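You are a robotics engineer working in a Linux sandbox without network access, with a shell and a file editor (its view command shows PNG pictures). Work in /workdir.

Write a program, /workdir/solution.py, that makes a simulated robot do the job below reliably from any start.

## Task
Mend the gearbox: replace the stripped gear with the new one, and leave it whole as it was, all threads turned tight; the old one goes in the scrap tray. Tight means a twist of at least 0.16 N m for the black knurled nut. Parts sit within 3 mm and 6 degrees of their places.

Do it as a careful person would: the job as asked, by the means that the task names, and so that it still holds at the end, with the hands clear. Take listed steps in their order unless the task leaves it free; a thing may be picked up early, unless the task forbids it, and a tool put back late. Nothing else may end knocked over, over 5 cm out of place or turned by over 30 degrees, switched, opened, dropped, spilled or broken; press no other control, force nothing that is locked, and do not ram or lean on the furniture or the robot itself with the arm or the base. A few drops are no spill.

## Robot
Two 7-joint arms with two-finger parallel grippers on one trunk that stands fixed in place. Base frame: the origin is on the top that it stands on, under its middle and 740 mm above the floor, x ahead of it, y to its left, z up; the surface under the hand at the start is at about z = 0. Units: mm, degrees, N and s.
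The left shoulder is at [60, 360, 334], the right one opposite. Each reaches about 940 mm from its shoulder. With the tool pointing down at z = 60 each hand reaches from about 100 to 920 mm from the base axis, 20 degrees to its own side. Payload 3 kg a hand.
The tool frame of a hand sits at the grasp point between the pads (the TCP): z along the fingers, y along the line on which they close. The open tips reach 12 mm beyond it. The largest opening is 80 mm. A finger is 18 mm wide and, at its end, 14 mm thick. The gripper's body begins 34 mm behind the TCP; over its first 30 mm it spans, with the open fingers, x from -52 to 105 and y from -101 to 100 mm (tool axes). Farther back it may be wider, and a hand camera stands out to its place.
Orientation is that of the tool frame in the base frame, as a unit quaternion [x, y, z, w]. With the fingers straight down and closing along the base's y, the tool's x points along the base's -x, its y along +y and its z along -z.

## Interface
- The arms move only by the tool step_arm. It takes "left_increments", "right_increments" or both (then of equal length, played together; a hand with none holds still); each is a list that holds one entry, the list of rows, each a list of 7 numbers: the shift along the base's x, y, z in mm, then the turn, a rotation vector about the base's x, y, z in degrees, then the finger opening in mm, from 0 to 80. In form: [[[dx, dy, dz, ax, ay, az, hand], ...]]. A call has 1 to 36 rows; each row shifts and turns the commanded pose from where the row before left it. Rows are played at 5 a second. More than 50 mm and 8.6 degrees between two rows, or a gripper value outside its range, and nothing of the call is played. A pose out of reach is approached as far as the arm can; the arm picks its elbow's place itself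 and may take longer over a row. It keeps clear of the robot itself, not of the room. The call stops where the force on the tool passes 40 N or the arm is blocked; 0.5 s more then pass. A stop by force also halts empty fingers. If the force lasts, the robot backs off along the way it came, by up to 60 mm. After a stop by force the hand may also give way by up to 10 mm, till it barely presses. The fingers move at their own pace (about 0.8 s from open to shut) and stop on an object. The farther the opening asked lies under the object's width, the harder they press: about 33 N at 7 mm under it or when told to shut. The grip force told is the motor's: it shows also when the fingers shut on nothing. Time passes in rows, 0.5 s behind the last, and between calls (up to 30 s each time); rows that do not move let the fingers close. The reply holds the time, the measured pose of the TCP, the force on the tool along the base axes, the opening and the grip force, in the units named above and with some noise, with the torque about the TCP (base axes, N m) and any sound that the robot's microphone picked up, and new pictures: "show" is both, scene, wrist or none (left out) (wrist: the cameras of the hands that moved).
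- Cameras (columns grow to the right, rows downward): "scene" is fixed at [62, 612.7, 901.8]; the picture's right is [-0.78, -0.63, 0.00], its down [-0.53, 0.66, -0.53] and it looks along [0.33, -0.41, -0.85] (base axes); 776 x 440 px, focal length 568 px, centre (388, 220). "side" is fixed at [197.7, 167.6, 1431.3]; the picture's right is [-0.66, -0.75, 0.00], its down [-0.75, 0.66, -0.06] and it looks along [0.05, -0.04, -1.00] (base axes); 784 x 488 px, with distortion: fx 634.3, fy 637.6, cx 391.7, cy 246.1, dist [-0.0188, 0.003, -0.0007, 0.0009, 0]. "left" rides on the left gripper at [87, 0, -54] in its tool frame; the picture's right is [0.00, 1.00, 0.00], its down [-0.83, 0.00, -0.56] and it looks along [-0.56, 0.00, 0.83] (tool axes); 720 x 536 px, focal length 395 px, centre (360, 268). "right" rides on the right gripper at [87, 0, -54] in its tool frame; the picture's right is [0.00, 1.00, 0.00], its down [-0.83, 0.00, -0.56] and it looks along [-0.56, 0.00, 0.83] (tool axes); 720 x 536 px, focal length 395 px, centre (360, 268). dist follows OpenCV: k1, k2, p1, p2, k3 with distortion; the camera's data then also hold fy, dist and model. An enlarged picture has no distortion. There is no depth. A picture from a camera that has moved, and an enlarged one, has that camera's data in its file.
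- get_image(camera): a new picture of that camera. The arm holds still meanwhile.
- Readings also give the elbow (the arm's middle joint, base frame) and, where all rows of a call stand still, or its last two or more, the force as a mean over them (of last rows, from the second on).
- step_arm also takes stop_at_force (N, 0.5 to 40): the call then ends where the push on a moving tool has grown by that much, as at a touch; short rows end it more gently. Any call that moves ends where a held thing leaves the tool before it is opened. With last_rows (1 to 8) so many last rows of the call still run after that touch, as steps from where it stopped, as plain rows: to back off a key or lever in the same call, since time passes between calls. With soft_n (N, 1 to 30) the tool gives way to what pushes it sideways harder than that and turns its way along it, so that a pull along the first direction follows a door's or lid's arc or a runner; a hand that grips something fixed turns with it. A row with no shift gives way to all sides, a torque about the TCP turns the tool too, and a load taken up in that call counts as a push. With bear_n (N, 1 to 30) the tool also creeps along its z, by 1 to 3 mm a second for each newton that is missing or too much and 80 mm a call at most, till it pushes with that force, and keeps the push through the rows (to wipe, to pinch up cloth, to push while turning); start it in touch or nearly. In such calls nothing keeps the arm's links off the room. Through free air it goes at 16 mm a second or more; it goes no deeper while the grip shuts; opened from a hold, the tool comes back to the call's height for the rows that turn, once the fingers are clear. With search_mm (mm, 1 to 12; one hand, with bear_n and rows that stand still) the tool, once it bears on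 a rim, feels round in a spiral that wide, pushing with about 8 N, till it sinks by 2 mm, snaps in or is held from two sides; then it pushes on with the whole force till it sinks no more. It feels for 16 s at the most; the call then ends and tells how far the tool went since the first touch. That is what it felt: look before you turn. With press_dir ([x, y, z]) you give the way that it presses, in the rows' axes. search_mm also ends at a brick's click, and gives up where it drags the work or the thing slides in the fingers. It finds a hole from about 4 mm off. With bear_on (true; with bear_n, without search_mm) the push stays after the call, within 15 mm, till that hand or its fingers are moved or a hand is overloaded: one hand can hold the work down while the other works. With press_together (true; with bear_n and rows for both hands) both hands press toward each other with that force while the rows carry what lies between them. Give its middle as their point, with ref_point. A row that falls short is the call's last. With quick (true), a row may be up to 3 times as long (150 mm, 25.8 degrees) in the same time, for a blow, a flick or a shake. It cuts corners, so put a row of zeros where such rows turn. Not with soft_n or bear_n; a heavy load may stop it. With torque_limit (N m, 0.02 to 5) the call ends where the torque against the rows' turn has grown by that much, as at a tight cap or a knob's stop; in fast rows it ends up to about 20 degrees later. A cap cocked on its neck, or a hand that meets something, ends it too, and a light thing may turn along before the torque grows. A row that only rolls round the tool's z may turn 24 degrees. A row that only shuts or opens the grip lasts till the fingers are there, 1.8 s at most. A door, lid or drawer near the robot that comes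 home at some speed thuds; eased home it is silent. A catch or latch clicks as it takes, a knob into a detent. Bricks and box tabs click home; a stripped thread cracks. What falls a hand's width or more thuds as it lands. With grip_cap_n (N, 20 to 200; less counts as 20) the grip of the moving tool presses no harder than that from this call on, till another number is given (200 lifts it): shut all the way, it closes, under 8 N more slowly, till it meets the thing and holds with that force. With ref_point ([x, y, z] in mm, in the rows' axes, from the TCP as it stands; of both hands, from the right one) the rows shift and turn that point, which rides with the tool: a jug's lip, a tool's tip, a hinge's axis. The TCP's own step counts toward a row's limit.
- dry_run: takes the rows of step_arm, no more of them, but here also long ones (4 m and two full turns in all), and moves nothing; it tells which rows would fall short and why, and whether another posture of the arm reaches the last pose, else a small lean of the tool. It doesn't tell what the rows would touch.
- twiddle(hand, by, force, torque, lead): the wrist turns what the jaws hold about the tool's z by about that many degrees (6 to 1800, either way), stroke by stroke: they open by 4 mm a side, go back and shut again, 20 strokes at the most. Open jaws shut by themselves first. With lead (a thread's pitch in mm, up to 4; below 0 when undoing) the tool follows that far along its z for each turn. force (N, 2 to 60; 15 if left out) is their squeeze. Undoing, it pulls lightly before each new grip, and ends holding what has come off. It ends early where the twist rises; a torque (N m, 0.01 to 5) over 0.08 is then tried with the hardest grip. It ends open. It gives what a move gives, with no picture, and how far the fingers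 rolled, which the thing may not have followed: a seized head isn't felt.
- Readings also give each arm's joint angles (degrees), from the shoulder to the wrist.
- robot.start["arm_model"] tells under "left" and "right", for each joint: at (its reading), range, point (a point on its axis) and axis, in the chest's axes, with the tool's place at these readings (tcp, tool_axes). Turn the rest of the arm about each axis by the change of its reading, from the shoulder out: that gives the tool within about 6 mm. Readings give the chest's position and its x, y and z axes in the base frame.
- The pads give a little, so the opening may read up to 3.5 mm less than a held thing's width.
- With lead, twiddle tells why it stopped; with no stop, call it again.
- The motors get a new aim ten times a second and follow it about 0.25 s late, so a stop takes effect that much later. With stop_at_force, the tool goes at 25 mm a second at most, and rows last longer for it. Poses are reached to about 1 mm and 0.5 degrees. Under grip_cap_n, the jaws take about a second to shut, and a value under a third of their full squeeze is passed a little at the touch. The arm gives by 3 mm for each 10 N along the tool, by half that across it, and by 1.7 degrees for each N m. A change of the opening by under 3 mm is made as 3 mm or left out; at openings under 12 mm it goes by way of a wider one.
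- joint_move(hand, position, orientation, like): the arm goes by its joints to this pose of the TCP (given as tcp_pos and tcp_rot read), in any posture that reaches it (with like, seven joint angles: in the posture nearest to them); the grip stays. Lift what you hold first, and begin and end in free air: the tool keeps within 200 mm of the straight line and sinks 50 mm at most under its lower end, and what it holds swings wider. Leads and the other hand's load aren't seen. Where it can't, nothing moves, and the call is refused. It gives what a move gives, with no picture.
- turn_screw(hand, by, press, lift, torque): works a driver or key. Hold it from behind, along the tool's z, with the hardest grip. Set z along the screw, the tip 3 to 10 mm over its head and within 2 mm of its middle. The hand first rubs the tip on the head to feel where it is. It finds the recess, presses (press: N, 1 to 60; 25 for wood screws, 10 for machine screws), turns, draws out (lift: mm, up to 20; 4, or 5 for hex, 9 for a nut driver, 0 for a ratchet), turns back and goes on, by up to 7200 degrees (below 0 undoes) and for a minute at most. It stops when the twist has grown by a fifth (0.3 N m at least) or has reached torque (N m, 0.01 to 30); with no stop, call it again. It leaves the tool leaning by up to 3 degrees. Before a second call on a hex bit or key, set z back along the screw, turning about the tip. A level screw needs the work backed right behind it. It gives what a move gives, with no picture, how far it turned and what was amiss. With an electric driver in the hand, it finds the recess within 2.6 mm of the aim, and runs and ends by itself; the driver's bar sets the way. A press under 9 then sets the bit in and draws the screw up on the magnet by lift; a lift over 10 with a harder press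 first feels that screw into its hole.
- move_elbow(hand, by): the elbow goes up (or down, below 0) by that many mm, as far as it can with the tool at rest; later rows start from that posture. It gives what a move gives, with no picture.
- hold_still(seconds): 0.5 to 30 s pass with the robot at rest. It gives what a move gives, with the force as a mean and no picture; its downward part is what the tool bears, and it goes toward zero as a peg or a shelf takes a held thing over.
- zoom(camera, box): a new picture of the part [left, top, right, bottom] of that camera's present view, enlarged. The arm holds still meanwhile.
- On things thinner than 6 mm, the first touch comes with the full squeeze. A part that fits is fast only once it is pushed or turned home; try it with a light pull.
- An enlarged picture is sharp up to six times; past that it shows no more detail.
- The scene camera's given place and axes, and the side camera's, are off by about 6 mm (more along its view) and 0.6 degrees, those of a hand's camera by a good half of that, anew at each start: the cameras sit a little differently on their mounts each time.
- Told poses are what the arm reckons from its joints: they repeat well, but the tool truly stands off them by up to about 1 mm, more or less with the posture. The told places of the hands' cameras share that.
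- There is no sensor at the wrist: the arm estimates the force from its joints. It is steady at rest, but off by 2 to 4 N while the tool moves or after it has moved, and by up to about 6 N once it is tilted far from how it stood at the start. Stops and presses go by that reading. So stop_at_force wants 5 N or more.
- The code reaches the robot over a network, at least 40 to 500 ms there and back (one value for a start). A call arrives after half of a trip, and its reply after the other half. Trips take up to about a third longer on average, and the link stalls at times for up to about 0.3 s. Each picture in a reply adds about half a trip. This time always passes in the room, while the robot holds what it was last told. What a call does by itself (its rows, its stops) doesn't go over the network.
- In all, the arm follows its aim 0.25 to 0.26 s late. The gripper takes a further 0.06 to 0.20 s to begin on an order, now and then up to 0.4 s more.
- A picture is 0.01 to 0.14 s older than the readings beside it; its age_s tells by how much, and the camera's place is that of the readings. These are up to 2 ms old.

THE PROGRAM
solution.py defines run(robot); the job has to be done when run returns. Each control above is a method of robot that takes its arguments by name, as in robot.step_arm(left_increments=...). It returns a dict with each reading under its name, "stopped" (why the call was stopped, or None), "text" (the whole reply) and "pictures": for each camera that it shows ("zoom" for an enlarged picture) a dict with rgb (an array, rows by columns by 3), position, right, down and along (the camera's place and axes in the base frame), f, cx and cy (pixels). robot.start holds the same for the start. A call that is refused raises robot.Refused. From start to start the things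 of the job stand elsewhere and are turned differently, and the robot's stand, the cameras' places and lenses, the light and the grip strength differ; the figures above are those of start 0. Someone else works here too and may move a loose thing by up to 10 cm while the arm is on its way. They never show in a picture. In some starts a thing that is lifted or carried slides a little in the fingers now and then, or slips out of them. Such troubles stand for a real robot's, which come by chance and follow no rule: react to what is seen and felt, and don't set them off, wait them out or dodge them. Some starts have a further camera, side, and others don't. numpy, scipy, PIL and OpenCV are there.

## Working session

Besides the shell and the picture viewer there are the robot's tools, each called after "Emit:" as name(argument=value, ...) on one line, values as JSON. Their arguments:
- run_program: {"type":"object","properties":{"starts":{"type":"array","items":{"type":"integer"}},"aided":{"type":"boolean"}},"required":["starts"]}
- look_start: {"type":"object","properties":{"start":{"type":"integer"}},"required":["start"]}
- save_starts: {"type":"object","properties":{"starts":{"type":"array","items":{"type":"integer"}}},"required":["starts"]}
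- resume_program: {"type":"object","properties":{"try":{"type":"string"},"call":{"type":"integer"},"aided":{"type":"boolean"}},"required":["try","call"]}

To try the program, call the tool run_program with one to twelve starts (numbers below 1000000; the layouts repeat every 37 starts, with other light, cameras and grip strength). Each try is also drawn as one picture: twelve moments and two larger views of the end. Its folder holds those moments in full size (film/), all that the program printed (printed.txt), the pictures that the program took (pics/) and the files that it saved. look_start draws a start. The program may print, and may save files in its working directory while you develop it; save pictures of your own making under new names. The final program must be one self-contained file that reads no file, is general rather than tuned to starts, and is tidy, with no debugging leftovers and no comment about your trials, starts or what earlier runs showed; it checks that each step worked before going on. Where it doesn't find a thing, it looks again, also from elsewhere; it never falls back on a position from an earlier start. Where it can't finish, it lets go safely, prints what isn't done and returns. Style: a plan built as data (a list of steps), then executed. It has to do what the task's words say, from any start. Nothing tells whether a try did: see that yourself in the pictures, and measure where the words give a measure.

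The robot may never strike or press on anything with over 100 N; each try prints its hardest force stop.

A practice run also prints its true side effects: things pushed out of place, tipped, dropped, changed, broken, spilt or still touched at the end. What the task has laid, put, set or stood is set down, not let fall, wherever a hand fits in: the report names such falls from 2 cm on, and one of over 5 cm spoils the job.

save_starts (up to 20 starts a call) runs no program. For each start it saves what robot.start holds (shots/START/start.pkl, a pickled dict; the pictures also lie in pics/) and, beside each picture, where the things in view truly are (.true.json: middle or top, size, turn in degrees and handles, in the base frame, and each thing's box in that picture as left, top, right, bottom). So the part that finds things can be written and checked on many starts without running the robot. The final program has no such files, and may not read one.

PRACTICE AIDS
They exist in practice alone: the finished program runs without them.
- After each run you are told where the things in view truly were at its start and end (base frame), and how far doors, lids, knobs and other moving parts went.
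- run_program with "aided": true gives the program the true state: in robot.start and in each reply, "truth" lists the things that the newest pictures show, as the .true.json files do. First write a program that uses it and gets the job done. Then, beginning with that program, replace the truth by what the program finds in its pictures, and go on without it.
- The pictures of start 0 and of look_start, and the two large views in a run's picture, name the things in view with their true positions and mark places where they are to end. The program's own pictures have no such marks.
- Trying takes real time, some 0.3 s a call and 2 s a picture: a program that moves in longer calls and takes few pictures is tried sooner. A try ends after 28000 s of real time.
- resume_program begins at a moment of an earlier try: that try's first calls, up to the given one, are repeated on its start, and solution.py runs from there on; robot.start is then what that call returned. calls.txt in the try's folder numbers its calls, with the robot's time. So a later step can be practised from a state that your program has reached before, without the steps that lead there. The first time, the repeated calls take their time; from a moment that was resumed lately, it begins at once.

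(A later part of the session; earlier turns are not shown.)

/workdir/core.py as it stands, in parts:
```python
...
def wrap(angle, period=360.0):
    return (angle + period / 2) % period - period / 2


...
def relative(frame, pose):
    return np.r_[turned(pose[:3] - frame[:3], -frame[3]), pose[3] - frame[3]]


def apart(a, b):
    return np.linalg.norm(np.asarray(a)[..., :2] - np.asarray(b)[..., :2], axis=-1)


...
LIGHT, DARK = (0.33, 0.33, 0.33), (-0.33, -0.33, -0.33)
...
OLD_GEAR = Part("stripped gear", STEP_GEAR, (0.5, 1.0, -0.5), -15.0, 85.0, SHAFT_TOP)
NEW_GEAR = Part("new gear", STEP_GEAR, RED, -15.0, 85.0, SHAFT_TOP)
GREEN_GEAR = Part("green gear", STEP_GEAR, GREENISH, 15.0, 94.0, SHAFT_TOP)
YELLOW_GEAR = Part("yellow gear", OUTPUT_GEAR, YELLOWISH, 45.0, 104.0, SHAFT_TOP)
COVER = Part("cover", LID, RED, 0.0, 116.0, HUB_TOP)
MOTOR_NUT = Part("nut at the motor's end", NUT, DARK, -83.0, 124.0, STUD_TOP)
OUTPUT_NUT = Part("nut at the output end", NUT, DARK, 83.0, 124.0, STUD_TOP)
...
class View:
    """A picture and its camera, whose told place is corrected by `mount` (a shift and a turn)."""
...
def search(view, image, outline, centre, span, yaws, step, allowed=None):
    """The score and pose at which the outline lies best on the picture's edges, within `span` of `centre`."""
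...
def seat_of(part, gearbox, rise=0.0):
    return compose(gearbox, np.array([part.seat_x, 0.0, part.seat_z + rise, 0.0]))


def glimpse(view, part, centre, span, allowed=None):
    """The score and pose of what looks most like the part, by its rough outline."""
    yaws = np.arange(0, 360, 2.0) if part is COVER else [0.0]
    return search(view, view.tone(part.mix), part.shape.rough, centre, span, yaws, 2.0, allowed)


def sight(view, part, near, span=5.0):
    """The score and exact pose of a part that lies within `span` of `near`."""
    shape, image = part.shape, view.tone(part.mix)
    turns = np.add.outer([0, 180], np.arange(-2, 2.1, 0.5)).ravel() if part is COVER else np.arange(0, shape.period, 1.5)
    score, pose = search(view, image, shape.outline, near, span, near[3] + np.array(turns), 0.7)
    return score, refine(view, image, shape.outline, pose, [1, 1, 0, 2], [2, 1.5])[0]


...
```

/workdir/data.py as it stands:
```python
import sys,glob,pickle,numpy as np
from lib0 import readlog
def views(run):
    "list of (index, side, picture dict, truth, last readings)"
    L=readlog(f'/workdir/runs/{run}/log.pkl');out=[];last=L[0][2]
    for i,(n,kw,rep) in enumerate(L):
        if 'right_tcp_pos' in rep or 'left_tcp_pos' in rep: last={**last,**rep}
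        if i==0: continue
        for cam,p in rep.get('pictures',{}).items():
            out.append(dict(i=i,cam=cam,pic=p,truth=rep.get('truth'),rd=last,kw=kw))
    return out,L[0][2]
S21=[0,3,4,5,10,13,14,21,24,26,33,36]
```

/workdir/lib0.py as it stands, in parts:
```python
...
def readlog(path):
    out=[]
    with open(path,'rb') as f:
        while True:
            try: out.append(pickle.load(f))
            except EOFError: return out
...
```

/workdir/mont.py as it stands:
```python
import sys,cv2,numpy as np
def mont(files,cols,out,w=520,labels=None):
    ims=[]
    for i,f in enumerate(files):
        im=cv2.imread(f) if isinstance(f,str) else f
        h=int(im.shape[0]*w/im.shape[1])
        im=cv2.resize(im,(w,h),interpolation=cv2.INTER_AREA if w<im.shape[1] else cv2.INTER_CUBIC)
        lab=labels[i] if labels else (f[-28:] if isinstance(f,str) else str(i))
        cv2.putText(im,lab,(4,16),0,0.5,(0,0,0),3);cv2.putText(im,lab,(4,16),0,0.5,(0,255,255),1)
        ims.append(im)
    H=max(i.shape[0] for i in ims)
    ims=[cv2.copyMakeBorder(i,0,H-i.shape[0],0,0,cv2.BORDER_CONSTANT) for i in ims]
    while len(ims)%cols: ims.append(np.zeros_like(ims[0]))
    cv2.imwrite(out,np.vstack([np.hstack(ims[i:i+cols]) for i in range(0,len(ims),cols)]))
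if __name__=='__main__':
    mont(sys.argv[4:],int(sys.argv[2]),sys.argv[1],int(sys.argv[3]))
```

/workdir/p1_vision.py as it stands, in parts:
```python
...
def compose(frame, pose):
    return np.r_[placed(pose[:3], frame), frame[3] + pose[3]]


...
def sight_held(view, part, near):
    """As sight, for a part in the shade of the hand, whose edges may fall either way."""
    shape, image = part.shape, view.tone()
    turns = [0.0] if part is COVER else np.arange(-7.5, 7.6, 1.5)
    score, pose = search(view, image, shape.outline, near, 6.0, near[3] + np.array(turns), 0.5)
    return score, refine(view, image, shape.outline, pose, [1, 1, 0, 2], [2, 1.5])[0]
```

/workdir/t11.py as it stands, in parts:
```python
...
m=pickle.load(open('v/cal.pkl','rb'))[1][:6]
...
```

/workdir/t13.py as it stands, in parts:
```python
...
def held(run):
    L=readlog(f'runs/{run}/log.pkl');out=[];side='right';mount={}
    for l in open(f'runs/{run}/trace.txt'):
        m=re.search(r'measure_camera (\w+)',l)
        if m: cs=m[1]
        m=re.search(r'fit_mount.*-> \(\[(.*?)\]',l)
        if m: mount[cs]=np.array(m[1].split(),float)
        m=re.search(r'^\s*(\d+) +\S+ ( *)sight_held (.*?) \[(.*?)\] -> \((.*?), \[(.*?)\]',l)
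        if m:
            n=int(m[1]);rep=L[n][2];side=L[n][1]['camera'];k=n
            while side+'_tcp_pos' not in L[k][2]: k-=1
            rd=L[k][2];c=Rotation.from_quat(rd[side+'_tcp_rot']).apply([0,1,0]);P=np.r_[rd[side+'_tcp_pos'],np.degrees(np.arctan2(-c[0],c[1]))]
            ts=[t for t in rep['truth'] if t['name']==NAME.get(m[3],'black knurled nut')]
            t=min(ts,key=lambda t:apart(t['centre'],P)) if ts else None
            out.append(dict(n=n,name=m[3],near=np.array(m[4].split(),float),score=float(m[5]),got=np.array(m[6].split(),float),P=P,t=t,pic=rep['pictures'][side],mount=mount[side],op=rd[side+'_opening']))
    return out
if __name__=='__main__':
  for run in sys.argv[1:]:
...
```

```bash
cd /workdir && cat > t16.py <<'E'
import sys
from data import *
L=readlog(f'runs/{sys.argv[1]}/log.pkl');name=sys.argv[2];last=None
for i,(n,kw,rep) in enumerate(L):
    for t in rep.get('truth') or []:
        if t['name']==name:
            c=np.round(t['centre'],1)
            if last is None or np.abs(c-last).max()>1.5: print(i,n,c,t['yaw'],t['tilt'])
            last=c
E
python3 t16.py 024_start4 "new gear"; grep -n "thud\|sound\|heard" runs/024_start*/trace.txt | cut -c1-250 | head; awk '$1>=28 && $1<=30' runs/024_start4/trace.txt | cut -c1-300; cat runs/024_start4/printed.txt; sed -n 1,200p lib0.py | grep -n "def extra" -A12
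```

```text
0 start [222.  41.  21.] 137.0 0
23 step_arm [222.  42. 173.] 138.0 0
24 step_arm [222.  42. 202.] 138.0 0
25 joint_move [335.   0. 202.] -122.0 15
26 step_arm [335.  -1. 172.] -122.0 15
28 step_arm [335.  -1. 144.] -122.0 12
30 step_arm [325.  -1. 142.] -113.0 27
31 step_arm [209. -14.  21.] -98.0 0
255 step_arm [209. -13. 181.] -98.0 0
256 step_arm [335.   2. 181.] -14.0 0
258 step_arm [446. -98. 181.] -108.0 0
259 step_arm [446. -97.  30.] -108.0 0
260 step_arm [446. -98.  21.] -108.0 0
271 step_arm [446. -99. 181.] -108.0 0
272 step_arm [334.   2. 181.] -13.0 0
274 step_arm [447. -97. 181.] -107.0 0
275 step_arm [447. -97.  29.] -107.0 0
276 step_arm [447. -98.  21.] -107.0 0
287 step_arm [446. -98. 182.] -108.0 0
288 step_arm [335.   2. 181.] -14.0 0
290 step_arm [329.  62. 181.] -14.0 0
291 step_arm [329.  62. 135.] -14.0 0
292 step_arm [329.  62. 132.] -14.0 0
293 step_arm [329.  62. 130.] -14.0 0
294 step_arm [329.  62. 133.] -14.0 0
296 step_arm [329.  63. 130.] -14.0 0
297 step_arm [329.  63. 133.] -14.0 0
298 step_arm [328.  61. 132.] -14.0 0
299 step_arm [329.  61. 130.] -14.0 0
300 step_arm [329.  61. 133.] -14.0 0
301 step_arm [327.  62. 132.] -14.0 0
302 step_arm [328.  62. 130.] -14.0 1
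303 step_arm [328.  61. 133.] -14.0 1
304 step_arm [330.  62. 132.] -14.0 1
305 step_arm [330.  63. 130.] -14.0 2
306 step_arm [330.  63. 133.] -14.0 2
308 step_arm [329.  64. 130.] -14.0 2
309 step_arm [329.  64. 133.] -14.0 2
310 step_arm [327.  64. 133.] -14.0 2
311 step_arm [327.  64. 130.] -14.0 2
312 step_arm [327.  64. 133.] -14.0 2
313 step_arm [327.  62. 133.] -14.0 2
314 step_arm [327.  62. 130.] -14.0 2
315 step_arm [327.  61. 133.] -14.0 2
317 step_arm [327.  61. 130.] -14.0 2
318 step_arm [328.  59. 133.] -14.0 2
320 step_arm [330.  60.  94.] -14.0 2
runs/024_start29/trace.txt:788: 421  998.0     . r step [  0.    0.  157.2   0. ] p [334.3, 213.6, 175.1] F [0.3, -2.1, 2.2] Mz -0.36 op 0.0  ng left the tool; the commanded pose is now the measured one heard: thud
  28   56.7     . r step [  3.5 -37.4   0.  -41.3] p [339.0, -36.6, 184.8] F [1.5, -0.5, 0.8] Mz -0.17 op 40.0   
  29   58.6     . r step [ -0.6   0.1 -24.8   0. ] 11.0 p [338.7, -36.2, 160.0] F [0.2, -0.2, 2.3] Mz -0.07 op 40.0   
  30   61.2     . r step [ -0.3  -0.3 -20.    0. ] 8.0 p [338.2, -36.3, 148.2] F [1.6, 0.1, 3.4] Mz 0.02 op 40.0  ose now lies on the row's line, as far along as the tool got 
  30   61.2     TROUBLE in close_on : the fingers didn't get round the nut at the output end
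  30   61.2  recover 
22 t45 close_on: stopped in row 1 (right hand): the force on the tool passed its limit 
30 t61 close_on: the fingers didn't get round the nut at the output end
263 t575 fit: the new gear slid in the fingers
279 t613 fit: the new gear slid in the fingers
434 t918 fit: the nut at the motor's end slid in the fingers
The gearbox is mended and the stripped gear is in the tray.
real 2518 s
18:def extra(rep):
19-    return ' | '.join(l for l in rep['text'].split('\n') if not l.startswith(('head pan','stopped in','stops so','left_','right_','chest','t:','left joints allow','right joints allow')))
20-class Arm:
21-    def __init__(s,robot,side):
22-        s.r=robot;s.side=side;s.upd(robot.start);s.g=robot.start[side+'_opening'];s.sync()
23-    def sync(s): s.cp=s.p.copy();s.cR=s.R;s.k=1
24-    def upd(s,rep):
25-        s.last=rep
26-        s.p=np.array(rep[s.side+'_tcp_pos'],float);s.R=Rot.from_quat(rep[s.side+'_tcp_rot'])
27-        return rep
28-    def say(s,tag=''):
29-        r=s.last;h=s.side
30-        print(f"[{s.r.n}] {tag} t={r['t']} p={s.p} d={s.p-s.cp} ypr={ypr(s.R)} F={r[h+'_ft_force']} M={r[h+'_moment']} op={r[h+'_opening']} gf={r[h+'_gripper_force']} stop={(r['stopped'] or '')[:70]} {extra(r)}")
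```

```bash
cd /workdir && sed -n 862,880p runs/024_start1/trace.txt | cut -c1-170
```

```text
 456 1021.7      choose_grasp nut at the output end
 456 1021.7      choose_grasp  -> <right y135 p0>
 457 1023.2      . r step [ 0.   0.  30.4  0. ] p [332.0, 106.9, 215.7] F [0.4, 0.2, -1.5] Mz 0.15 op 0.0   
 458 1025.8      . r join  p [306.0, 214.1, 214.6] F [-0.6, -0.6, -0.4] Mz 0.13 op 0.0 [ 66  20   1 109  -1  50 -68]  
 459 1027.2      . r step [  0.    0.  -49.6   0.1] p [305.9, 214.2, 165.0] F [-0.6, -0.4, 0.0] Mz 0.25 op 0.0   
 460 1027.2      glimpse nut at the output end [306.  214.1  12.  476.4] 14 -> (0.52, [314.  208.1  12.    0. ])
 460 1027.2      sight nut at the output end [314.  208.1  12.    0. ] -> (0.25, [313.  207.7  12.    0.4])
 460 1027.2      glimpse nut at the output end [306.  214.1  12.  476.4] 130 -> (0.52, [314.  208.1  12.    0. ])
 460 1027.2      sight nut at the output end [314.  208.1  12.    0. ] -> (0.25, [313.  207.7  12.    0.4])
 460 1027.2      scan nut at the output end ([306.  214.1  12.  476.4])
 461 1029.3       . r step [ 0.  0. 50.  0.] p [306.2, 213.9, 215.6] F [-0.4, -0.9, -2.5] Mz 0.19 op 0.0   
 462 1033.2       . r join  p [329.8, 49.9, 520.2] F [-0.6, 1.3, -1.6] Mz 0.0 op 0.0 [ 71  -6 -18  97  10  98  54]  
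 463 1033.2       glimpse nut at the output end [338.  22.  12.] (200.00, 410.00) -> (0.61, [350. 120.  12.   0.])
 463 1033.2      scan  -> [350. 120.  12.   0.]
 463 1033.2      choose_grasp nut at the output end
 463 1033.2       TROUBLE in choose_grasp : no hand gets at the nut at the output end
 463 1033.2  recover 
 463 1033.2  fit nut at the output end
 463 1033.2   take_upright nut at the output end right
```

```bash
cd /workdir && cat dbg.py; cat t11.py | head -30; python3 - <<'E'
from data import *
import cv2
L=readlog('runs/024_start1/log.pkl')
for i in (460,463):
    p=L[i][2]['pictures']['right'];cv2.imwrite(f'v/a{i}.png',p['rgb'][...,::-1])
    print([(t['name'],t['centre']) for t in L[i][2]['truth'] if 'nut' in t['name']])
a=cv2.imread('v/a460.png');b=cv2.imread('v/a463.png');cv2.imwrite('v/m.png',np.hstack([a,b]))
E
```

```text
import cv2,numpy as np
from core import *
def overlay(view,outline,pose,size=None,scale=4,gain=1.5,color=(0,255,0)):
    pts,_=outline.seen(view.eye,pose);px=view.project(pts);c=np.clip((px.min(0)+px.max(0))/2,0,[720,536])
    h=int(size or min(np.ptp(px,axis=0).max()/2+15,268));scale=300/h
    M=np.array([[scale,0,300-scale*c[0]],[0,scale,300-scale*c[1]]])
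    im=cv2.warpAffine(np.clip(view.rgb[...,::-1]*gain,0,255).astype(np.uint8),M,(600,600),flags=cv2.INTER_CUBIC)
    for p in px[::2]*scale+M[:,2]: cv2.circle(im,(int(round(p[0])),int(round(p[1]))),1,color,-1)
    return im
from data import *
from core import *
from dbg import *
from mont import mont
np.set_printoptions(precision=2,suppress=True,linewidth=200)
m=pickle.load(open('v/cal.pkl','rb'))[1][:6]
R={r:views(r+'_start1')[0] for r in('010','012','013','018')}
def tr(v,name,near):
    c=[t for t in v['truth'] if t['name']==name];t=min(c,key=lambda t:np.linalg.norm(np.array(t['centre'][:2])-near[:2]));return np.r_[t['centre'][:2],t['foot_top_z'][0],t['yaw']]
def pose(v):
    p=np.array(v['rd']['right_tcp_pos']);c=Rotation.from_quat(v['rd']['right_tcp_rot']).apply([0,1,0]);return np.r_[p,np.degrees(np.arctan2(-c[0],c[1]))]
ims=[];lab=[]
for r,k,part,name in(('010',12,MOTOR_NUT,'black knurled nut'),('013',3,COVER,'clear gear cover'),('013',11,COVER,'clear gear cover')):
    v=R[r][k];w=View(v['pic'],m);t=tr(v,name,pose(v))
    s0,g=glimpse(w,part,t+[4,4,0,0],14);s,p=sight(w,part,g);print(r,k,t,'%.2f'%s0,g-t,'%.2f'%s,p-t)
    ims.append(overlay(w,part.shape.outline,p,gain=2));lab.append(r+':%d'%k)
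for r,k,part,name in(('010',9,MOTOR_NUT,'black knurled nut'),('012',2,MOTOR_NUT,'black knurled nut'),('018',7,MOTOR_NUT,'black knurled nut'),('013',1,COVER,'clear gear cover'),('013',2,COVER,'clear gear cover'),('018',4,COVER,'clear gear cover'),
   ('013',5,YELLOW_GEAR,'yellow output gear'),('013',6,YELLOW_GEAR,'yellow output gear'),('013',10,GREEN_GEAR,'green gear')):
    v=R[r][k];w=View(v['pic'],m)
    try:t=tr(v,name,pose(v))
    except Exception: print('no truth',r,k);continue
    s,p=sight_held(w,part,t);print(r,k,relative(pose(v),t),'%.2f'%s,relative(t,p),sight_gearbox(w,np.r_[308,27,0,-106.],8,3))
    ims.append(overlay(w,part.shape.outline,p,gain=2 if part is not COVER else 1.3));lab.append(r+':%d'%k)
mont(ims,4,'v/m.png',480,lab)
[('black knurled nut', [332.0, 107.0, 132.0]), ('black knurled nut', [305.0, 214.0, 20.0])]
[('black knurled nut', [332.0, 107.0, 132.0]), ('black knurled nut', [305.0, 214.0, 20.0])]
```

View /workdir/v/m.png

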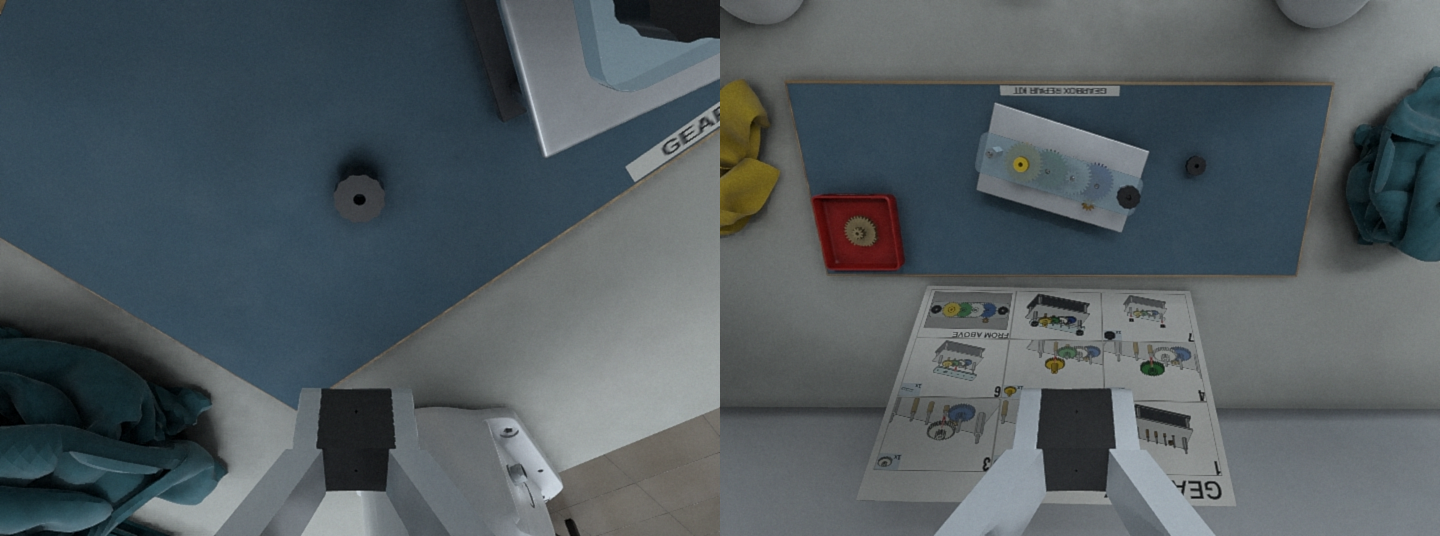

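```bash
cd /workdir && cat > t17.py <<'E'
# loose-part sightings: mixes against truth
import re,sys,dataclasses
from data import *
from core import *
np.set_printoptions(precision=1,suppress=True,linewidth=200)
def looks(run,word):
    L=readlog(f'runs/{run}/log.pkl');mount={};out=[]
    for l in open(f'runs/{run}/trace.txt'):
        m=re.search(r'measure_camera (\w+)',l)
        if m: cs=m[1]
        m=re.search(r'fit_mount.*-> \(\[(.*?)\]',l)
        if m: mount[cs]=np.array(m[1].split(),float)
        m=re.search(r'^\s*(\d+) +\S+ +glimpse (.*?) \[(.*?)\] 14 ',l)
        if m and word in m[2]:
            n=int(m[1]);side=L[n][1]['camera']
            out.append((n,View(L[n][2]['pictures'][side],mount[side]),np.array(m[3].split(),float),L[n][2]['truth']))
    return out
if __name__=='__main__':
  for s in (1,4,9,13,17,29):
    for n,v,near,T in looks(f'024_start{s}','nut'):
        t=min([t for t in T if 'nut' in t['name']],key=lambda t:apart(t['centre'],near));row=''
        for mix in DARK,(1,0,-1),(1.0,0,-1.2),(0.6,0,-1):
            p=dataclasses.replace(MOTOR_NUT,mix=mix)
            s0,g=glimpse(v,p,near,14);s1,q=sight(v,p,g)
            row+=' | %.2f %.2f %s %5.1f'%(s0,s1,(q[:2]-t['centre'][:2]),wrap(q[3]-t['yaw'],30))
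        print(s,n,row)
E
python3 t17.py
```

```text
1 369  | 0.55 0.32 [ 3.3 -0.4]  -9.3 | 0.70 0.51 [1.3 0.8]  -0.3 | 0.71 0.59 [1.3 0.8]  -1.6 | 0.64 0.55 [1.3 0.8]  -1.9
1 460  | 0.52 0.25 [ 8.  -6.3]   0.8 | 0.69 0.49 [1.2 0.5]  -1.3 | 0.69 0.57 [1.3 0.5]  -1.6 | 0.61 0.52 [1.3 0.5]  -2.5
4 393  | 0.69 0.63 [-0.6 -0. ]  -1.1 | 0.73 0.42 [-0.4 -0. ]  -0.2 | 0.77 0.58 [-0.5 -0. ]  -0.3 | 0.76 0.64 [-0.5 -0. ]  -0.7
4 397  | 0.63 0.52 [-0.7  0.9]  -2.4 | 0.77 0.44 [-0.6  0.9]   0.3 | 0.79 0.56 [-0.5  0.9]   0.5 | 0.76 0.61 [-0.6  0.9]   0.1
4 401  | 0.69 0.64 [-0.5 -0. ]  -0.8 | 0.74 0.42 [-0.6 -0. ]   0.2 | 0.78 0.58 [-0.5  0. ]   0.1 | 0.76 0.63 [-0.5  0. ]  -0.0
4 405  | 0.64 0.52 [-0.8  0.8]  -0.0 | 0.78 0.45 [-0.8  0.8]  -0.9 | 0.80 0.56 [-0.7  0.8]   0.3 | 0.76 0.62 [-0.8  0.8]   0.0
4 420  | 0.68 0.59 [-0.4 -0.3]   0.4 | 0.74 0.42 [-0.4 -0.2]   0.4 | 0.78 0.57 [-0.4 -0.3]   0.2 | 0.76 0.62 [-0.4 -0.3]   0.7
4 436  | 0.59 0.49 [-0.7  0. ]  -3.2 | 0.72 0.37 [-0.7  0.1]  -0.9 | 0.74 0.53 [-0.7  0. ]  -0.9 | 0.70 0.58 [-0.7  0. ]  -0.8
4 523  | 0.66 0.56 [-0.7  0.7]  -1.4 | 0.72 0.38 [-0.8  0.8]  -0.4 | 0.75 0.52 [-0.8  0.7]  -0.2 | 0.72 0.57 [-0.7  0.7]  -1.4
9 405  | 0.76 0.71 [ 1.1 -0. ]  -0.7 | 0.41 0.21 [1.8 0.6]   9.0 | 0.51 0.47 [1.1 0. ]   2.8 | 0.67 0.58 [1.1 0. ]   1.0
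9 492  | 0.70 0.61 [ 0.4 -0.4]  -0.2 | 0.76 0.47 [ 0.5 -0.3]   0.1 | 0.79 0.61 [ 0.4 -0.3]  -0.0 | 0.77 0.65 [ 0.4 -0.3]  -0.0
13 357  | 0.73 0.66 [-0.5 -0.1]  -0.5 | 0.77 0.56 [-0.6 -0.2]  -0.5 | 0.80 0.65 [-0.6 -0.2]  -0.4 | 0.78 0.67 [-0.6 -0.1]  -0.4
13 375  | 0.72 0.63 [-0.5  0.2]  -0.4 | 0.78 0.54 [-0.5  0.3]  -0.4 | 0.80 0.64 [-0.4  0.3]  -0.4 | 0.78 0.66 [-0.4  0.2]  -0.1
13 462  | 0.65 0.58 [-0.3  0.2]  -0.2 | 0.77 0.55 [-0.2  0.4]   0.4 | 0.78 0.63 [-0.3  0.4]   0.3 | 0.76 0.63 [-0.3  0.3]  -0.4
17 410  | 0.68 0.59 [0.5 0.9]  -1.0 | 0.76 0.39 [0.5 1.1]   2.1 | 0.78 0.55 [0.5 0.9]  -0.6 | 0.76 0.60 [0.5 0.9]  -0.6
17 501  | 0.68 0.60 [1.  1.4]  -1.7 | 0.72 0.38 [0.9 1.4]  -0.2 | 0.75 0.54 [0.9 1.4]  -2.1 | 0.74 0.60 [0.9 1.4]  -1.9
29 415  | 0.70 0.60 [-0.2  0. ]  -0.5 | 0.78 0.49 [-0.1  0.1]   0.8 | 0.81 0.62 [-0.1  0.2]  -0.4 | 0.79 0.65 [-0.1  0.1]  -0.3
29 431  | 0.69 0.58 [-0.7 -0.3]  -0.4 | 0.78 0.49 [-0.5 -0.3]  -0.2 | 0.80 0.62 [-0.6 -0.3]  -0.8 | 0.77 0.64 [-0.6 -0.3]   0.0
29 449  | 0.56 0.32 [ 0.  -0.7]   7.8 | 0.76 0.47 [-0.6  0.4]   0.8 | 0.76 0.62 [-0.4  0.4]   0.3 | 0.69 0.60 [-0.4  0.4]   0.1
29 552  | 0.63 0.54 [-0.   0.6]  -1.3 | 0.76 0.46 [-0.1  0.5]   0.9 | 0.77 0.59 [-0.1  0.4]   0.6 | 0.74 0.61 [-0.   0.5]   1.1
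```

```bash
cd /workdir && cat > t18.py <<'E'
# per fit: first aim, final place, touches; gearbox estimate against truth
import re,sys
from data import *
from core import *
np.set_printoptions(precision=1,suppress=True,linewidth=200)
for run in sys.argv[1:]:
    L=readlog(f'runs/{run}/log.pkl');print(run);cur=None
    for l in open(f'runs/{run}/trace.txt'):
        n=int(l[:4])
        m=re.search(r'^\s*\d+ +\S+  fit (.*)',l)
        if m: cur=dict(name=m[1],t=[])
        if not cur: continue
        m=re.search(r'sight_gearbox.*-> \[(.*?)\]',l)
        if m:
            cur['g']=np.array(m[1].split(),float);T=[t for t in L[n][2].get('truth') or [] if t['name']=='gearbox frame']
            cur['T']=np.r_[T[0]['centre'][:2],0,T[0]['yaw']] if T else cur['g']
        m=re.search(r'^\s*\d+ +\S+   \. \w step \[.*?\] 9.0 p \[(.*?)\]',l)
        if m: cur['t'].append(np.array(m[1].split(','),float))
        m=re.search(r'^\s*\d+ +\S+   release  -> \[(.*?)\]',l)
        if m and cur['t']:
            q=np.array(m[1].split(),float);part={p.name:p for p in(NEW_GEAR,GREEN_GEAR,YELLOW_GEAR,COVER,MOTOR_NUT,OUTPUT_NUT)}[cur['name']]
            print('  %-10s'%cur['name'][:10],'touches',len(cur['t']),'left at',relative(seat_of(part,cur['g']),q)[:3],'gearbox err',relative(cur['g'],cur['T'])[:2],np.array([t[2] for t in cur['t']])[:8]);cur=None
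E
python3 t18.py 024_start{1,4,9,13,17,29}
```

```text
024_start1
  new gear   touches 1 left at [-0.2 -0.   0.8] gearbox err [ 0.9 -0.6] [98.1]
  green gear touches 1 left at [ 0.4 -0.3  1.5] gearbox err [ 1.6 -0.7] [107.4]
  yellow gea touches 3 left at [ 0.8 -0.3 -0.3] gearbox err [ 1.8 -0.8] [147.4 148.2 131.4]
  cover      touches 1 left at [ 0.4 -0.5  0. ] gearbox err [ 1.6 -0.8] [129.3]
  nut at the touches 1 left at [0.4 0.3 8.6] gearbox err [ 0.8 -0.6] [149.4]
024_start4
  new gear   touches 10 left at [1.8 0.4 0. ] gearbox err [1.1 0.5] [133.8 133.6 133.7 133.6 133.5 133.7 133.6 133.7]
  green gear touches 3 left at [0.8 0.7 0.8] gearbox err [1.  0.5] [132.6 133.9 107.5]
  yellow gea touches 2 left at [ 0.5  0.4 -0.5] gearbox err [1.1 0.4] [139.1 130.4]
  cover      touches 1 left at [-0.2  0.6  0.3] gearbox err [0.8 0.8] [128.2]
  nut at the touches 1 left at [0.2 0.7 5.8] gearbox err [1.1 0.6] [146.4]
  nut at the touches 1 left at [-0.5 -0.4  9. ] gearbox err [1.  0.6] [149.3]
024_start9
  new gear   touches 3 left at [-0.9 -0.5  0.5] gearbox err [ 0.  -0.4] [133.1 134.3  98.7]
  green gear touches 3 left at [-0.7 -0.1  0.3] gearbox err [-0.3 -0.1] [131.4 133.1 106.9]
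  yellow gea touches 1 left at [-0.5 -0.3  0.5] gearbox err [-0.  -0.2] [131.3]
  cover      touches 3 left at [-0.7 -0.   0.4] gearbox err [-0.4 -0.3] [144.2 144.9 127.8]
  nut at the touches 1 left at [-0.3 -0.4  5.9] gearbox err [-0.3 -0.4] [146.2]
  nut at the touches 1 left at [ 0.4 -0.6  5.3] gearbox err [-0.1 -0.6] [144.6]
024_start13
  new gear   touches 3 left at [-0.7 -0.3 -0.1] gearbox err [-0.3  0.3] [131.6 133.3  97.4]
  green gear touches 1 left at [-0.2  0.5  1.2] gearbox err [0.3 0.5] [107.8]
  yellow gea touches 2 left at [0.6 0.  3.5] gearbox err [0.2 0.3] [137.  131.9]
  cover      touches 1 left at [-0.4  0.5 -0.6] gearbox err [-0.2  0.3] [128.8]
  nut at the touches 1 left at [-0.2 -0.1  6. ] gearbox err [0.  0.6] [145.3]
  nut at the touches 1 left at [-0.4  0.6  5.2] gearbox err [-0.4  1. ] [145.2]
024_start17
  new gear   touches 4 left at [ 0.1 -0.9  0.6] gearbox err [ 0.8 -1.1] [132.2 133.2 133.2  97.8]
  green gear touches 4 left at [ 0.7 -0.6  1.4] gearbox err [ 1.  -1.2] [133.3 133.9 133.  107.8]
  yellow gea touches 4 left at [ 0.9 -0.6 -0.7] gearbox err [ 1.6 -1.4] [145.2 146.8 137.7 129.6]
  cover      touches 1 left at [-0.4 -0.2  3.6] gearbox err [ 1.2 -1.1] [131.7]
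  nut at the touches 1 left at [-0.6  0.   4.7] gearbox err [ 1. -1.] [145.6]
  nut at the touches 1 left at [-0.3 -0.3  5.4] gearbox err [ 0.5 -0.5] [145.2]
024_start29
  new gear   touches 3 left at [0.4 0.5 0.8] gearbox err [0.6 0.5] [132.6 133.8  98.4]
  green gear touches 1 left at [-0.1 -0.1  1.2] gearbox err [0.6 0.5] [107.1]
  yellow gea touches 1 left at [ 0.3  0.3 -0.1] gearbox err [0.6 0.4] [131.1]
  cover      touches 1 left at [-0.4 -0.   0.5] gearbox err [0.9 0.4] [128.6]
  nut at the touches 1 left at [0.6 0.4 5.5] gearbox err [0.6 0.8] [145.4]
  nut at the touches 1 left at [0.3 0.2 5.6] gearbox err [1.  0.8] [145.8]
```

```bash
cd /workdir && for r in runs/023_start{1,13,17} runs/024_start{1,4,9,13,17,29}; do grep -A5 "close_on.*p-\?[1-9][0-9]>" $r/trace.txt | grep -v " 11.0 p" | cut -c1-150; done; python3 - <<'E'
import re,glob
from data import *
for run in sorted(glob.glob('runs/024_start*')):
    L=readlog(run+'/log.pkl');tot=None;out=[]
    from scipy.spatial.transform import Rotation as R
    for l in open(run+'/trace.txt'):
        n=int(l[:4])
        if re.search(r'^\s*\d+ +\S+  tighten',l): tot=0
        if tot is not None and re.search(r'\] 0.2 p',l):
            s='left' if 'left_increments' in L[n][1] else 'right';k=n-1
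            while s+'_tcp_rot' not in L[k][2]:k-=1
            d=(R.from_quat(L[n][2][s+'_tcp_rot'])*R.from_quat(L[k][2][s+'_tcp_rot']).inv()).as_rotvec(degrees=True)[2]
            tot+=-d if d<5 else 360-d
        if 'check_height' in l and tot is not None and 'TROUBLE' not in l: out.append(round(tot/360,2));tot=None
    print(run,out)
E
```

```text
  17   29.1    close_on new gear [227.5 283.4  12.   32.1] <left y-40 p40>
  18   31.4     . l step [-21.4   5.8   0.   -3.9] p [312.8, 212.4, 164.8] F [0.7, -1.9, -0.4] Mz -0.06 op 34.3   
  20   42.0     . l step [-10.2   9.3 -14.6   0. ] 8.0 p [229.8, 282.0, 35.0] F [0.3, -1.0, 2.5] Mz -0.24 op 34.3  ose now lies on the row's line, as 
  21   43.2     . l step [0.  0.  0.8 0. ] p [229.5, 281.6, 36.1] F [0.1, -0.5, 0.9] Mz -0.16 op 34.3   
  22   44.9     . l step [0. 0. 0. 0.] p [229.6, 281.5, 36.2] F [0.4, -1.2, 2.1] Mz -0.09 op 16.0   
  19   34.1    close_on new gear [275.1 227.2  12.   26. ] <left y-46 p28>
  20   35.5     . l step [-13.9   0.5   0.  -10. ] p [324.1, 176.7, 164.8] F [0.5, -0.8, -0.3] Mz 0.06 op 34.4   
  22   44.2     . l step [ -4.9   4.2 -16.2   0.1] 8.0 p [276.5, 226.8, 34.6] F [-0.4, -0.6, 1.0] Mz -0.05 op 34.4  ose now lies on the row's line, as
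  23   45.2     . l step [0.  0.  0.8 0. ] p [276.5, 226.6, 35.4] F [-0.2, -0.3, 0.5] Mz -0.04 op 34.4   
  24   46.5     . l step [0. 0. 0. 0.] p [276.5, 226.7, 35.4] F [-0.3, -0.4, 0.5] Mz -0.04 op 15.9   
  18   29.9    close_on new gear [227.3 226.8  12.   22.5] <right y191 p-15>
  19   31.4     . r step [-4.  -1.3  0.  -1.5] p [262.3, 233.0, 164.8] F [-0.7, -0.1, 0.0] Mz 0.06 op 34.3   
  21   39.8     . r step [ -5.   -1.1 -14.3  -0.2] 8.0 p [227.5, 227.5, 34.1] F [-0.5, 0.5, 3.2] Mz 0.09 op 33.9   
  22   41.0     . r step [0. 0. 0. 0.] p [227.3, 227.9, 34.3] F [-1.4, 0.5, 3.8] Mz 0.05 op 16.4   
  23   43.1    . r step [ 39.9   7.3 151.3   0. ] p [267.2, 234.4, 184.7] F [-1.5, -0.6, 0.5] Mz -0.21 op 16.4   
  17   29.5    close_on new gear [227.5 283.   12.   32.1] <left y-40 p40>
  18   31.9     . l step [-2.2  1.1  0.  -3.8] p [227.6, 282.8, 165.5] F [-1.4, -1.5, 1.8] Mz -0.19 op 34.3   
  20   40.7     . l step [ -0.6   0.2 -16.9  -0.2] 8.0 p [226.9, 282.8, 35.2] F [2.2, -2.6, 2.5] Mz -0.02 op 34.3  ose now lies on the row's line, as 
  21   41.9     . l step [0.  0.  0.8 0. ] p [226.7, 282.9, 35.7] F [1.7, -2.8, 1.3] Mz -0.07 op 34.3   
  22   43.5     . l step [0. 0. 0. 0.] p [226.7, 282.9, 35.6] F [1.8, -2.7, 1.4] Mz -0.05 op 16.0   
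  18   33.4    close_on new gear [221.3  42.   12.   29.1] <right y-7 p-15>
  19   35.7     . r step [ 3.4 -2.2  0.  -7. ] p [221.3, 42.1, 165.2] F [-2.0, -0.8, -0.3] Mz -0.11 op 34.4   
  21   44.2     . r step [ -0.1  -0.1 -17.2   0.3] 8.0 p [220.8, 42.0, 33.9] F [-0.4, -1.5, 5.8] Mz 0.02 op 34.4   
  22   45.2     . r step [0. 0. 0. 0.] p [220.9, 41.5, 34.1] F [-0.1, -1.2, 2.4] Mz -0.01 op 15.9   after the stop); the commanded pose is now the mea
  22   45.2     TROUBLE in close_on : stopped in row 1 (right hand): the force on the tool passed its limit at 40 N (the readings are from after the s
--
 405  843.7     close_on nut at the motor's end [309.3 229.8  12.    0.9] <right y50 p28>
 406  845.3      . r step [-0.7  0.4  0.   0.6] p [308.8, 229.3, 165.3] F [0.6, 0.0, 0.3] Mz 0.05 op 40.3   
 408  854.4      . r step [  0.5   0.4 -23.    0.6] 8.0 p [309.2, 230.4, 26.8] F [-1.3, -2.8, 6.5] Mz 0.03 op 40.3   
 409  855.9      . r step [0. 0. 0. 0.] p [309.6, 230.2, 26.8] F [-0.9, -0.7, 5.2] Mz -0.03 op 25.5   
 410  858.0     . r step [  0.    0.  158.2   0. ] p [309.0, 229.3, 183.3] F [0.7, 0.6, 1.0] Mz -0.13 op 25.5   
  19   38.5    close_on new gear [258.3 286.9  12.    3.5] <left y4 p40>
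  20   40.2     . l step [-4.   3.2  0.   3.7] p [257.9, 286.7, 165.7] F [0.9, -1.9, -1.9] Mz -0.18 op 34.0   
  22   48.9     . l step [  0.2   0.2 -17.7  -0.1] 8.0 p [259.0, 286.6, 35.2] F [0.4, -1.1, 0.9] Mz -0.22 op 34.0  ose now lies on the row's line, as 
  23   50.0     . l step [0.  0.  0.8 0. ] p [258.2, 286.7, 35.7] F [-0.5, -0.1, -1.0] Mz -0.18 op 34.0   
  24   51.6     . l step [0. 0. 0. 0.] p [258.3, 286.6, 35.8] F [-0.5, 0.1, -0.6] Mz -0.18 op 16.0   
  19   34.0    close_on new gear [275.5 227.4  12.   26. ] <left y-46 p28>
  20   35.4     . l step [  2.    3.1   0.  -10.3] p [276.0, 227.2, 165.4] F [0.5, -1.1, -0.4] Mz 0.07 op 34.4   
  22   43.5     . l step [ -0.6   0.3 -16.9  -0.1] 8.0 p [275.5, 227.4, 34.2] F [-1.7, -0.2, 4.7] Mz 0.1 op 34.4   
  23   44.7     . l step [0. 0. 0. 0.] p [276.0, 227.2, 34.5] F [1.4, 0.3, 8.1] Mz -0.02 op 15.9   
  24   46.6    . l step [  0.    0.  150.5   0. ] p [275.1, 227.9, 183.7] F [1.4, -0.9, -0.4] Mz 0.07 op 15.9   
--
 322  627.1     close_on cover [279.4 187.2  12.  321.5] <left y-39 p28>
 323  628.5      . l step [ 23.4 -18.6   0.   -0.1] p [279.3, 187.8, 165.2] F [1.1, -1.1, -0.4] Mz -0.03 op 62.2   
 325  637.1      . l step [  0.1   0.2 -16.    0.4] 8.0 p [279.2, 187.1, 26.3] F [1.1, -1.0, 0.7] Mz 0.0 op 62.2  ose now lies on the row's line, as f
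 326  638.0      . l step [0.  0.  0.8 0. ] p [278.9, 187.2, 26.8] F [1.1, -0.4, 0.0] Mz -0.03 op 62.2   
 327  639.7      . l step [0. 0. 0. 0.] p [279.0, 187.3, 26.8] F [0.9, 0.3, 0.6] Mz 0.01 op 45.1   
  18   30.1    close_on new gear [227.2 226.8  12.   22.5] <right y190 p-15>
  19   32.1     . r step [ 1.7  1.3  0.  -1.1] p [227.6, 227.1, 165.1] F [-1.5, -0.8, -0.2] Mz 0.03 op 34.3   
  21   40.4     . r step [ -0.5  -0.7 -16.8  -0. ] 8.0 p [226.8, 227.3, 34.3] F [0.3, 0.8, 4.8] Mz 0.12 op 34.3   
  22   41.9     . r step [0. 0. 0. 0.] p [227.5, 226.5, 34.3] F [-0.3, -0.3, 6.8] Mz 0.06 op 16.4   
  23   44.0    . r step [  0.    0.  150.7   0. ] p [226.8, 226.1, 183.0] F [-0.5, 0.4, -1.3] Mz -0.12 op 16.4   
  17   33.9    close_on new gear [282.4 337.8  12.    9.6] <left y-38 p40>
  18   36.1     . l step [ 0.1  4.8  0.  -2.3] p [282.3, 338.3, 165.3] F [-0.2, -0.3, -1.9] Mz 0.09 op 34.3   
  20   45.1     . l step [ -0.6  -0.4 -16.8   0.1] 8.0 p [282.3, 338.4, 34.8] F [-0.5, 2.7, 7.0] Mz 0.03 op 34.3   
  21   46.9     . l step [0. 0. 0. 0.] p [281.9, 337.5, 35.0] F [-2.1, -0.5, 9.1] Mz 0.17 op 16.4   
  22   49.3    . l step [  0.   0. 150.   0.] p [281.6, 338.0, 182.9] F [-0.2, 1.8, -2.4] Mz 0.12 op 16.4   
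runs/024_start1 [np.float64(6.16)]
runs/024_start13 [np.float64(6.06), np.float64(6.06)]
runs/024_start17 [np.float64(6.06), np.float64(6.08)]
runs/024_start29 [np.float64(2.08), np.float64(1.95), np.float64(6.16)]
runs/024_start4 [np.float64(6.15), np.float64(6.05)]
runs/024_start9 [np.float64(6.07), np.float64(6.1)]
```

```bash
cd /workdir && cat > t19.py <<'E'
# apparent in-hand shift between pick and gearbox look, TCP taken from the picture's camera pose
from t13 import *
PARTS={p.name:p for p in(OLD_GEAR,NEW_GEAR,GREEN_GEAR,YELLOW_GEAR,COVER,MOTOR_NUT,OUTPUT_NUT)}
for run in sys.argv[1:]:
    S=readlog(f'runs/{run}/log.pkl')[0][2];print(run);prev=None
    for h in held(run):
        if h['n']<200: continue
        side=min(('left','right'),key=lambda s:np.linalg.norm(np.array(S['pictures'][s]['position'])-S[s+'_tcp_pos']))
        v=View(h['pic'],h['mount']);best=None
        for s in 'left','right':
            e,a=View(S['pictures'][s],np.zeros(6)).told;off=a@(np.array(S[s+'_tcp_pos'])-e);p=v.told[0]+off@v.told[1]
            if best is None or np.linalg.norm(p-h['P'][:3])<np.linalg.norm(best-h['P'][:3]): best=p
        P=np.r_[best,h['P'][3]];H=relative(h['P'],h['near'])
        if h['P'][2]>170 and prev: H=prev['H']
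        sc,got=sight_held(v,PARTS[h['name']],compose(P,H));h['H']=H;h['r']=relative(P,got);h['old']=relative(h['P'],h['got'])
        t=h['t'];h['T']=relative(P,np.r_[t['centre'][:2],t['foot_top_z'][0],t['yaw']]) if t else np.zeros(4)
        if h['P'][2]>170 and prev:
            d=h['r']-prev['r'];print('  %3d %-9s new %s %5.1f old %s true %s score %.2f %.2f'%(h['n'],h['name'][:9],d[:2],d[3],(h['old']-prev['old'])[:2],(h['T']-prev['T'])[:3],prev['score'],sc))
        else: prev=h
E
python3 t19.py 024_start{1,4,9,13,17,29}
```

```text
024_start1
  263 new gear  new [-0.  0.]  -0.0 old [ 0.7 -0. ] true [-1.  -0.2  0.2] score 0.60 0.44
  282 green gea new [-7.8  2.7]  -6.3 old [-7.8  2. ] true [-0.2  1.7 -5.8] score 0.56 0.11
  298 green gea new [-0.  0.]  -0.1 old [-0.2  0.2] true [-0.  -0.1 -0.6] score 0.51 0.40
  317 yellow ge new [-0.2  0.1]  -6.1 old [ 0.3 -0.2] true [-0.3 -1.   0.2] score 0.49 0.27
  342 cover     new [-2.  1.]   0.0 old [-5.3  1.1] true [ 0.1 -0.4 -3.5] score 0.67 0.29
  358 cover     new [ 0.1 -0.1]   0.0 old [0. 0.] true [ 0.4 -0.6 -0.2] score 0.67 0.56
  377 nut at th new [-0.4  0. ]   3.5 old [-0.5  0.3] true [-1.5 -0.4 -0.2] score 0.66 0.79
024_start4
  257 new gear  new [2.1 0.2]   0.5 old [1.3 0.4] true [ 0.1 -0.2  0.9] score 0.55 0.55
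  273 new gear  new [-0.   0.1]   0.4 old [0.4 0.9] true [-0.5 -0.6 -0.4] score 0.63 0.53
  289 new gear  new [0.  0.1]   0.2 old [0.9 0.3] true [-0.4 -0.9 -0.4] score 0.62 0.54
  335 green gea new [-0.1  0.1]  -0.5 old [0.4 0.2] true [-0.3  0.3 -0.1] score 0.54 0.50
  360 yellow ge new [-1.8 -0.2]  -0.6 old [-0.7  0. ] true [-0.4 -0.5 -0.8] score 0.52 0.31
  382 cover     new [-0.   0.2]   0.2 old [-0.3  0.5] true [ 0.1 -0.1 -0.4] score 0.65 0.49
  428 nut at th new [-0.2 -0.1]  -0.4 old [0.2 1.9] true [-0.  -1.3 -0.7] score 0.66 0.67
  444 nut at th new [ 0.1 -0.1]   4.2 old [-0.6  0.1] true [-0.3  0.3 -0.8] score 0.64 0.67
  531 nut at th new [ 0.2 -0.2]  -1.5 old [ 0.6 -0.3] true [ 0.7  0.3 -0. ] score 0.67 0.66
024_start9
  253 new gear  new [-0.1  0.1]  -0.3 old [1.2 1.1] true [-0.7 -1.8 -0.4] score 0.68 0.39
  269 new gear  new [-0.2 -0. ]   0.2 old [0.2 1.4] true [ 0.5 -1.4 -0.1] score 0.65 0.39
  285 new gear  new [-0.1 -0. ]   0.3 old [0.7 1.1] true [-0.3 -1.4  0.4] score 0.67 0.36
  301 new gear  new [-0.1 -0. ]   0.3 old [0.  0.8] true [-0.1 -1.8 -0.2] score 0.64 0.33
  326 green gea new [-0.1  0. ]   0.3 old [-0.2 -0.1] true [1.  0.6 0.4] score 0.55 0.43
  351 yellow ge new [-0.2  0. ]   0.2 old [0.2 0.9] true [-1.3 -0.4  0. ] score 0.51 0.25
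  369 yellow ge new [-0.1  0. ]   0.0 old [0.9 0. ] true [-0.7  0.3 -0.3] score 0.50 0.28
  388 cover     new [ 0.4 -0.1]   0.1 old [-0.6  0.1] true [-0.2  0.1 -0.5] score 0.63 0.47
  413 nut at th new [-0.1 -0. ]   0.1 old [-0.2  0.5] true [ 0.7 -1.  -0.6] score 0.63 0.75
  500 nut at th new [-0.2 -0. ]   0.0 old [-0.8 -0.3] true [0.1 0.4 0.1] score 0.69 0.75
024_start13
  252 new gear  new [-0.1 -0.1]   0.1 old [ 0.2 -0.4] true [-1.4 -0.5 -0.2] score 0.64 0.34
  277 green gea new [-0.2 -0. ]   0.4 old [ 0.7 -0.1] true [-0.8  0.1 -0. ] score 0.49 0.37
  296 yellow ge new [-0.2  0. ]  -5.3 old [-0.4 -0.7] true [ 0.3 -0.6 -0.5] score 0.51 0.22
  346 cover     new [-0.1 -0. ]  -0.1 old [0.7 0.1] true [-1.3 -0.6  0. ] score 0.65 0.55
  365 nut at th new [-0.4 -0.1]   1.5 old [ 1.3 -0.4] true [-1.7 -0.1  0.2] score 0.66 0.77
  383 nut at th new [ 0.5 -0.5]  -1.1 old [-0.5  0.1] true [-0.7 -0.2  0.2] score 0.76 0.71
  470 nut at th new [-0.3  0. ]  -3.2 old [0.3 0.4] true [-0.5 -0.5 -0. ] score 0.71 0.75
024_start17
  251 new gear  new [0. 0.]  -0.1 old [ 0.4 -1. ] true [-0.4  1.9  0.3] score 0.58 0.52
  267 new gear  new [0. 0.]  -0.1 old [ 0.6 -1.3] true [-0.3  1.2  0.1] score 0.58 0.54
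  283 new gear  new [0. 0.]   0.2 old [ 0.1 -0.6] true [0.5 0.9 0.4] score 0.58 0.53
  311 green gea new [-0.1 -0.1]  -0.4 old [-0.1 -1.1] true [-0.4  1.6 -0.1] score 0.52 0.48
  327 green gea new [ 0. -0.]  -0.2 old [-0.1 -1.1] true [0.9 1.3 0.3] score 0.55 0.50
  343 green gea new [-0. -0.]   0.3 old [ 0.2 -0.9] true [-0.8  0.7 -0.2] score 0.50 0.46
  371 yellow ge new [-0.1  0. ]  -6.4 old [-0.3 -0.2] true [-0.1  0.1  0.4] score 0.49 0.29
  399 cover     new [0.1 0.1]  -0.1 old [-0.3  0.2] true [ 0.2  0.2 -0.5] score 0.71 0.58
  418 nut at th new [ 0.1 -0.1]  -0.1 old [-0.7  0.1] true [ 0.4 -0.6  0.6] score 0.67 0.79
  509 nut at th new [-0.  -0.1]  -0.2 old [-0.2  0. ] true [-0.   0.2  0.3] score 0.70 0.74
024_start29
  263 new gear  new [-0.  -0.1]  -0.3 old [-0.4  0.6] true [-0.2 -0.3 -0.1] score 0.60 0.42
  291 new gear  new [-4.4 -0.1]  -2.9 old [-4.   0.8] true [ 0.6 -0.8 -3.5] score 0.60 0.20
  309 new gear  new [-0.1  0.2]  -0.4 old [-0.6  0.8] true [ 0.4 -0.3 -0.1] score 0.63 0.44
  327 new gear  new [-0.1 -0. ]   0.0 old [-0.6  0.2] true [-0.3 -0.3 -0.3] score 0.63 0.46
  352 green gea new [-2.7  0.4]   0.3 old [-0.4  0.7] true [-1.3  0.3 -0.8] score 0.60 0.43
  385 yellow ge new [-0.2  0.1]  -0.3 old [ 0.4 -0.3] true [-0.3 -0.2 -0.4] score 0.46 0.33
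  404 cover     new [-0.2  0.2]   0.1 old [-0.2 -0.1] true [-0.1  0.4 -0.1] score 0.64 0.51
  439 nut at th new [-0.7 -0.3]  -0.3 old [0.4 1.3] true [-0.2 -1.  -0.1] score 0.71 0.70
  457 nut at th new [-3.2  0.3]   0.1 old [-0.3  0.9] true [-0.5 -0.4 -0.5] score 0.67 0.74
  560 nut at th new [-0.3 -0.1]  -0.0 old [ 0.9 -0. ] true [-0.5  0.6  0.8] score 0.66 0.67
```

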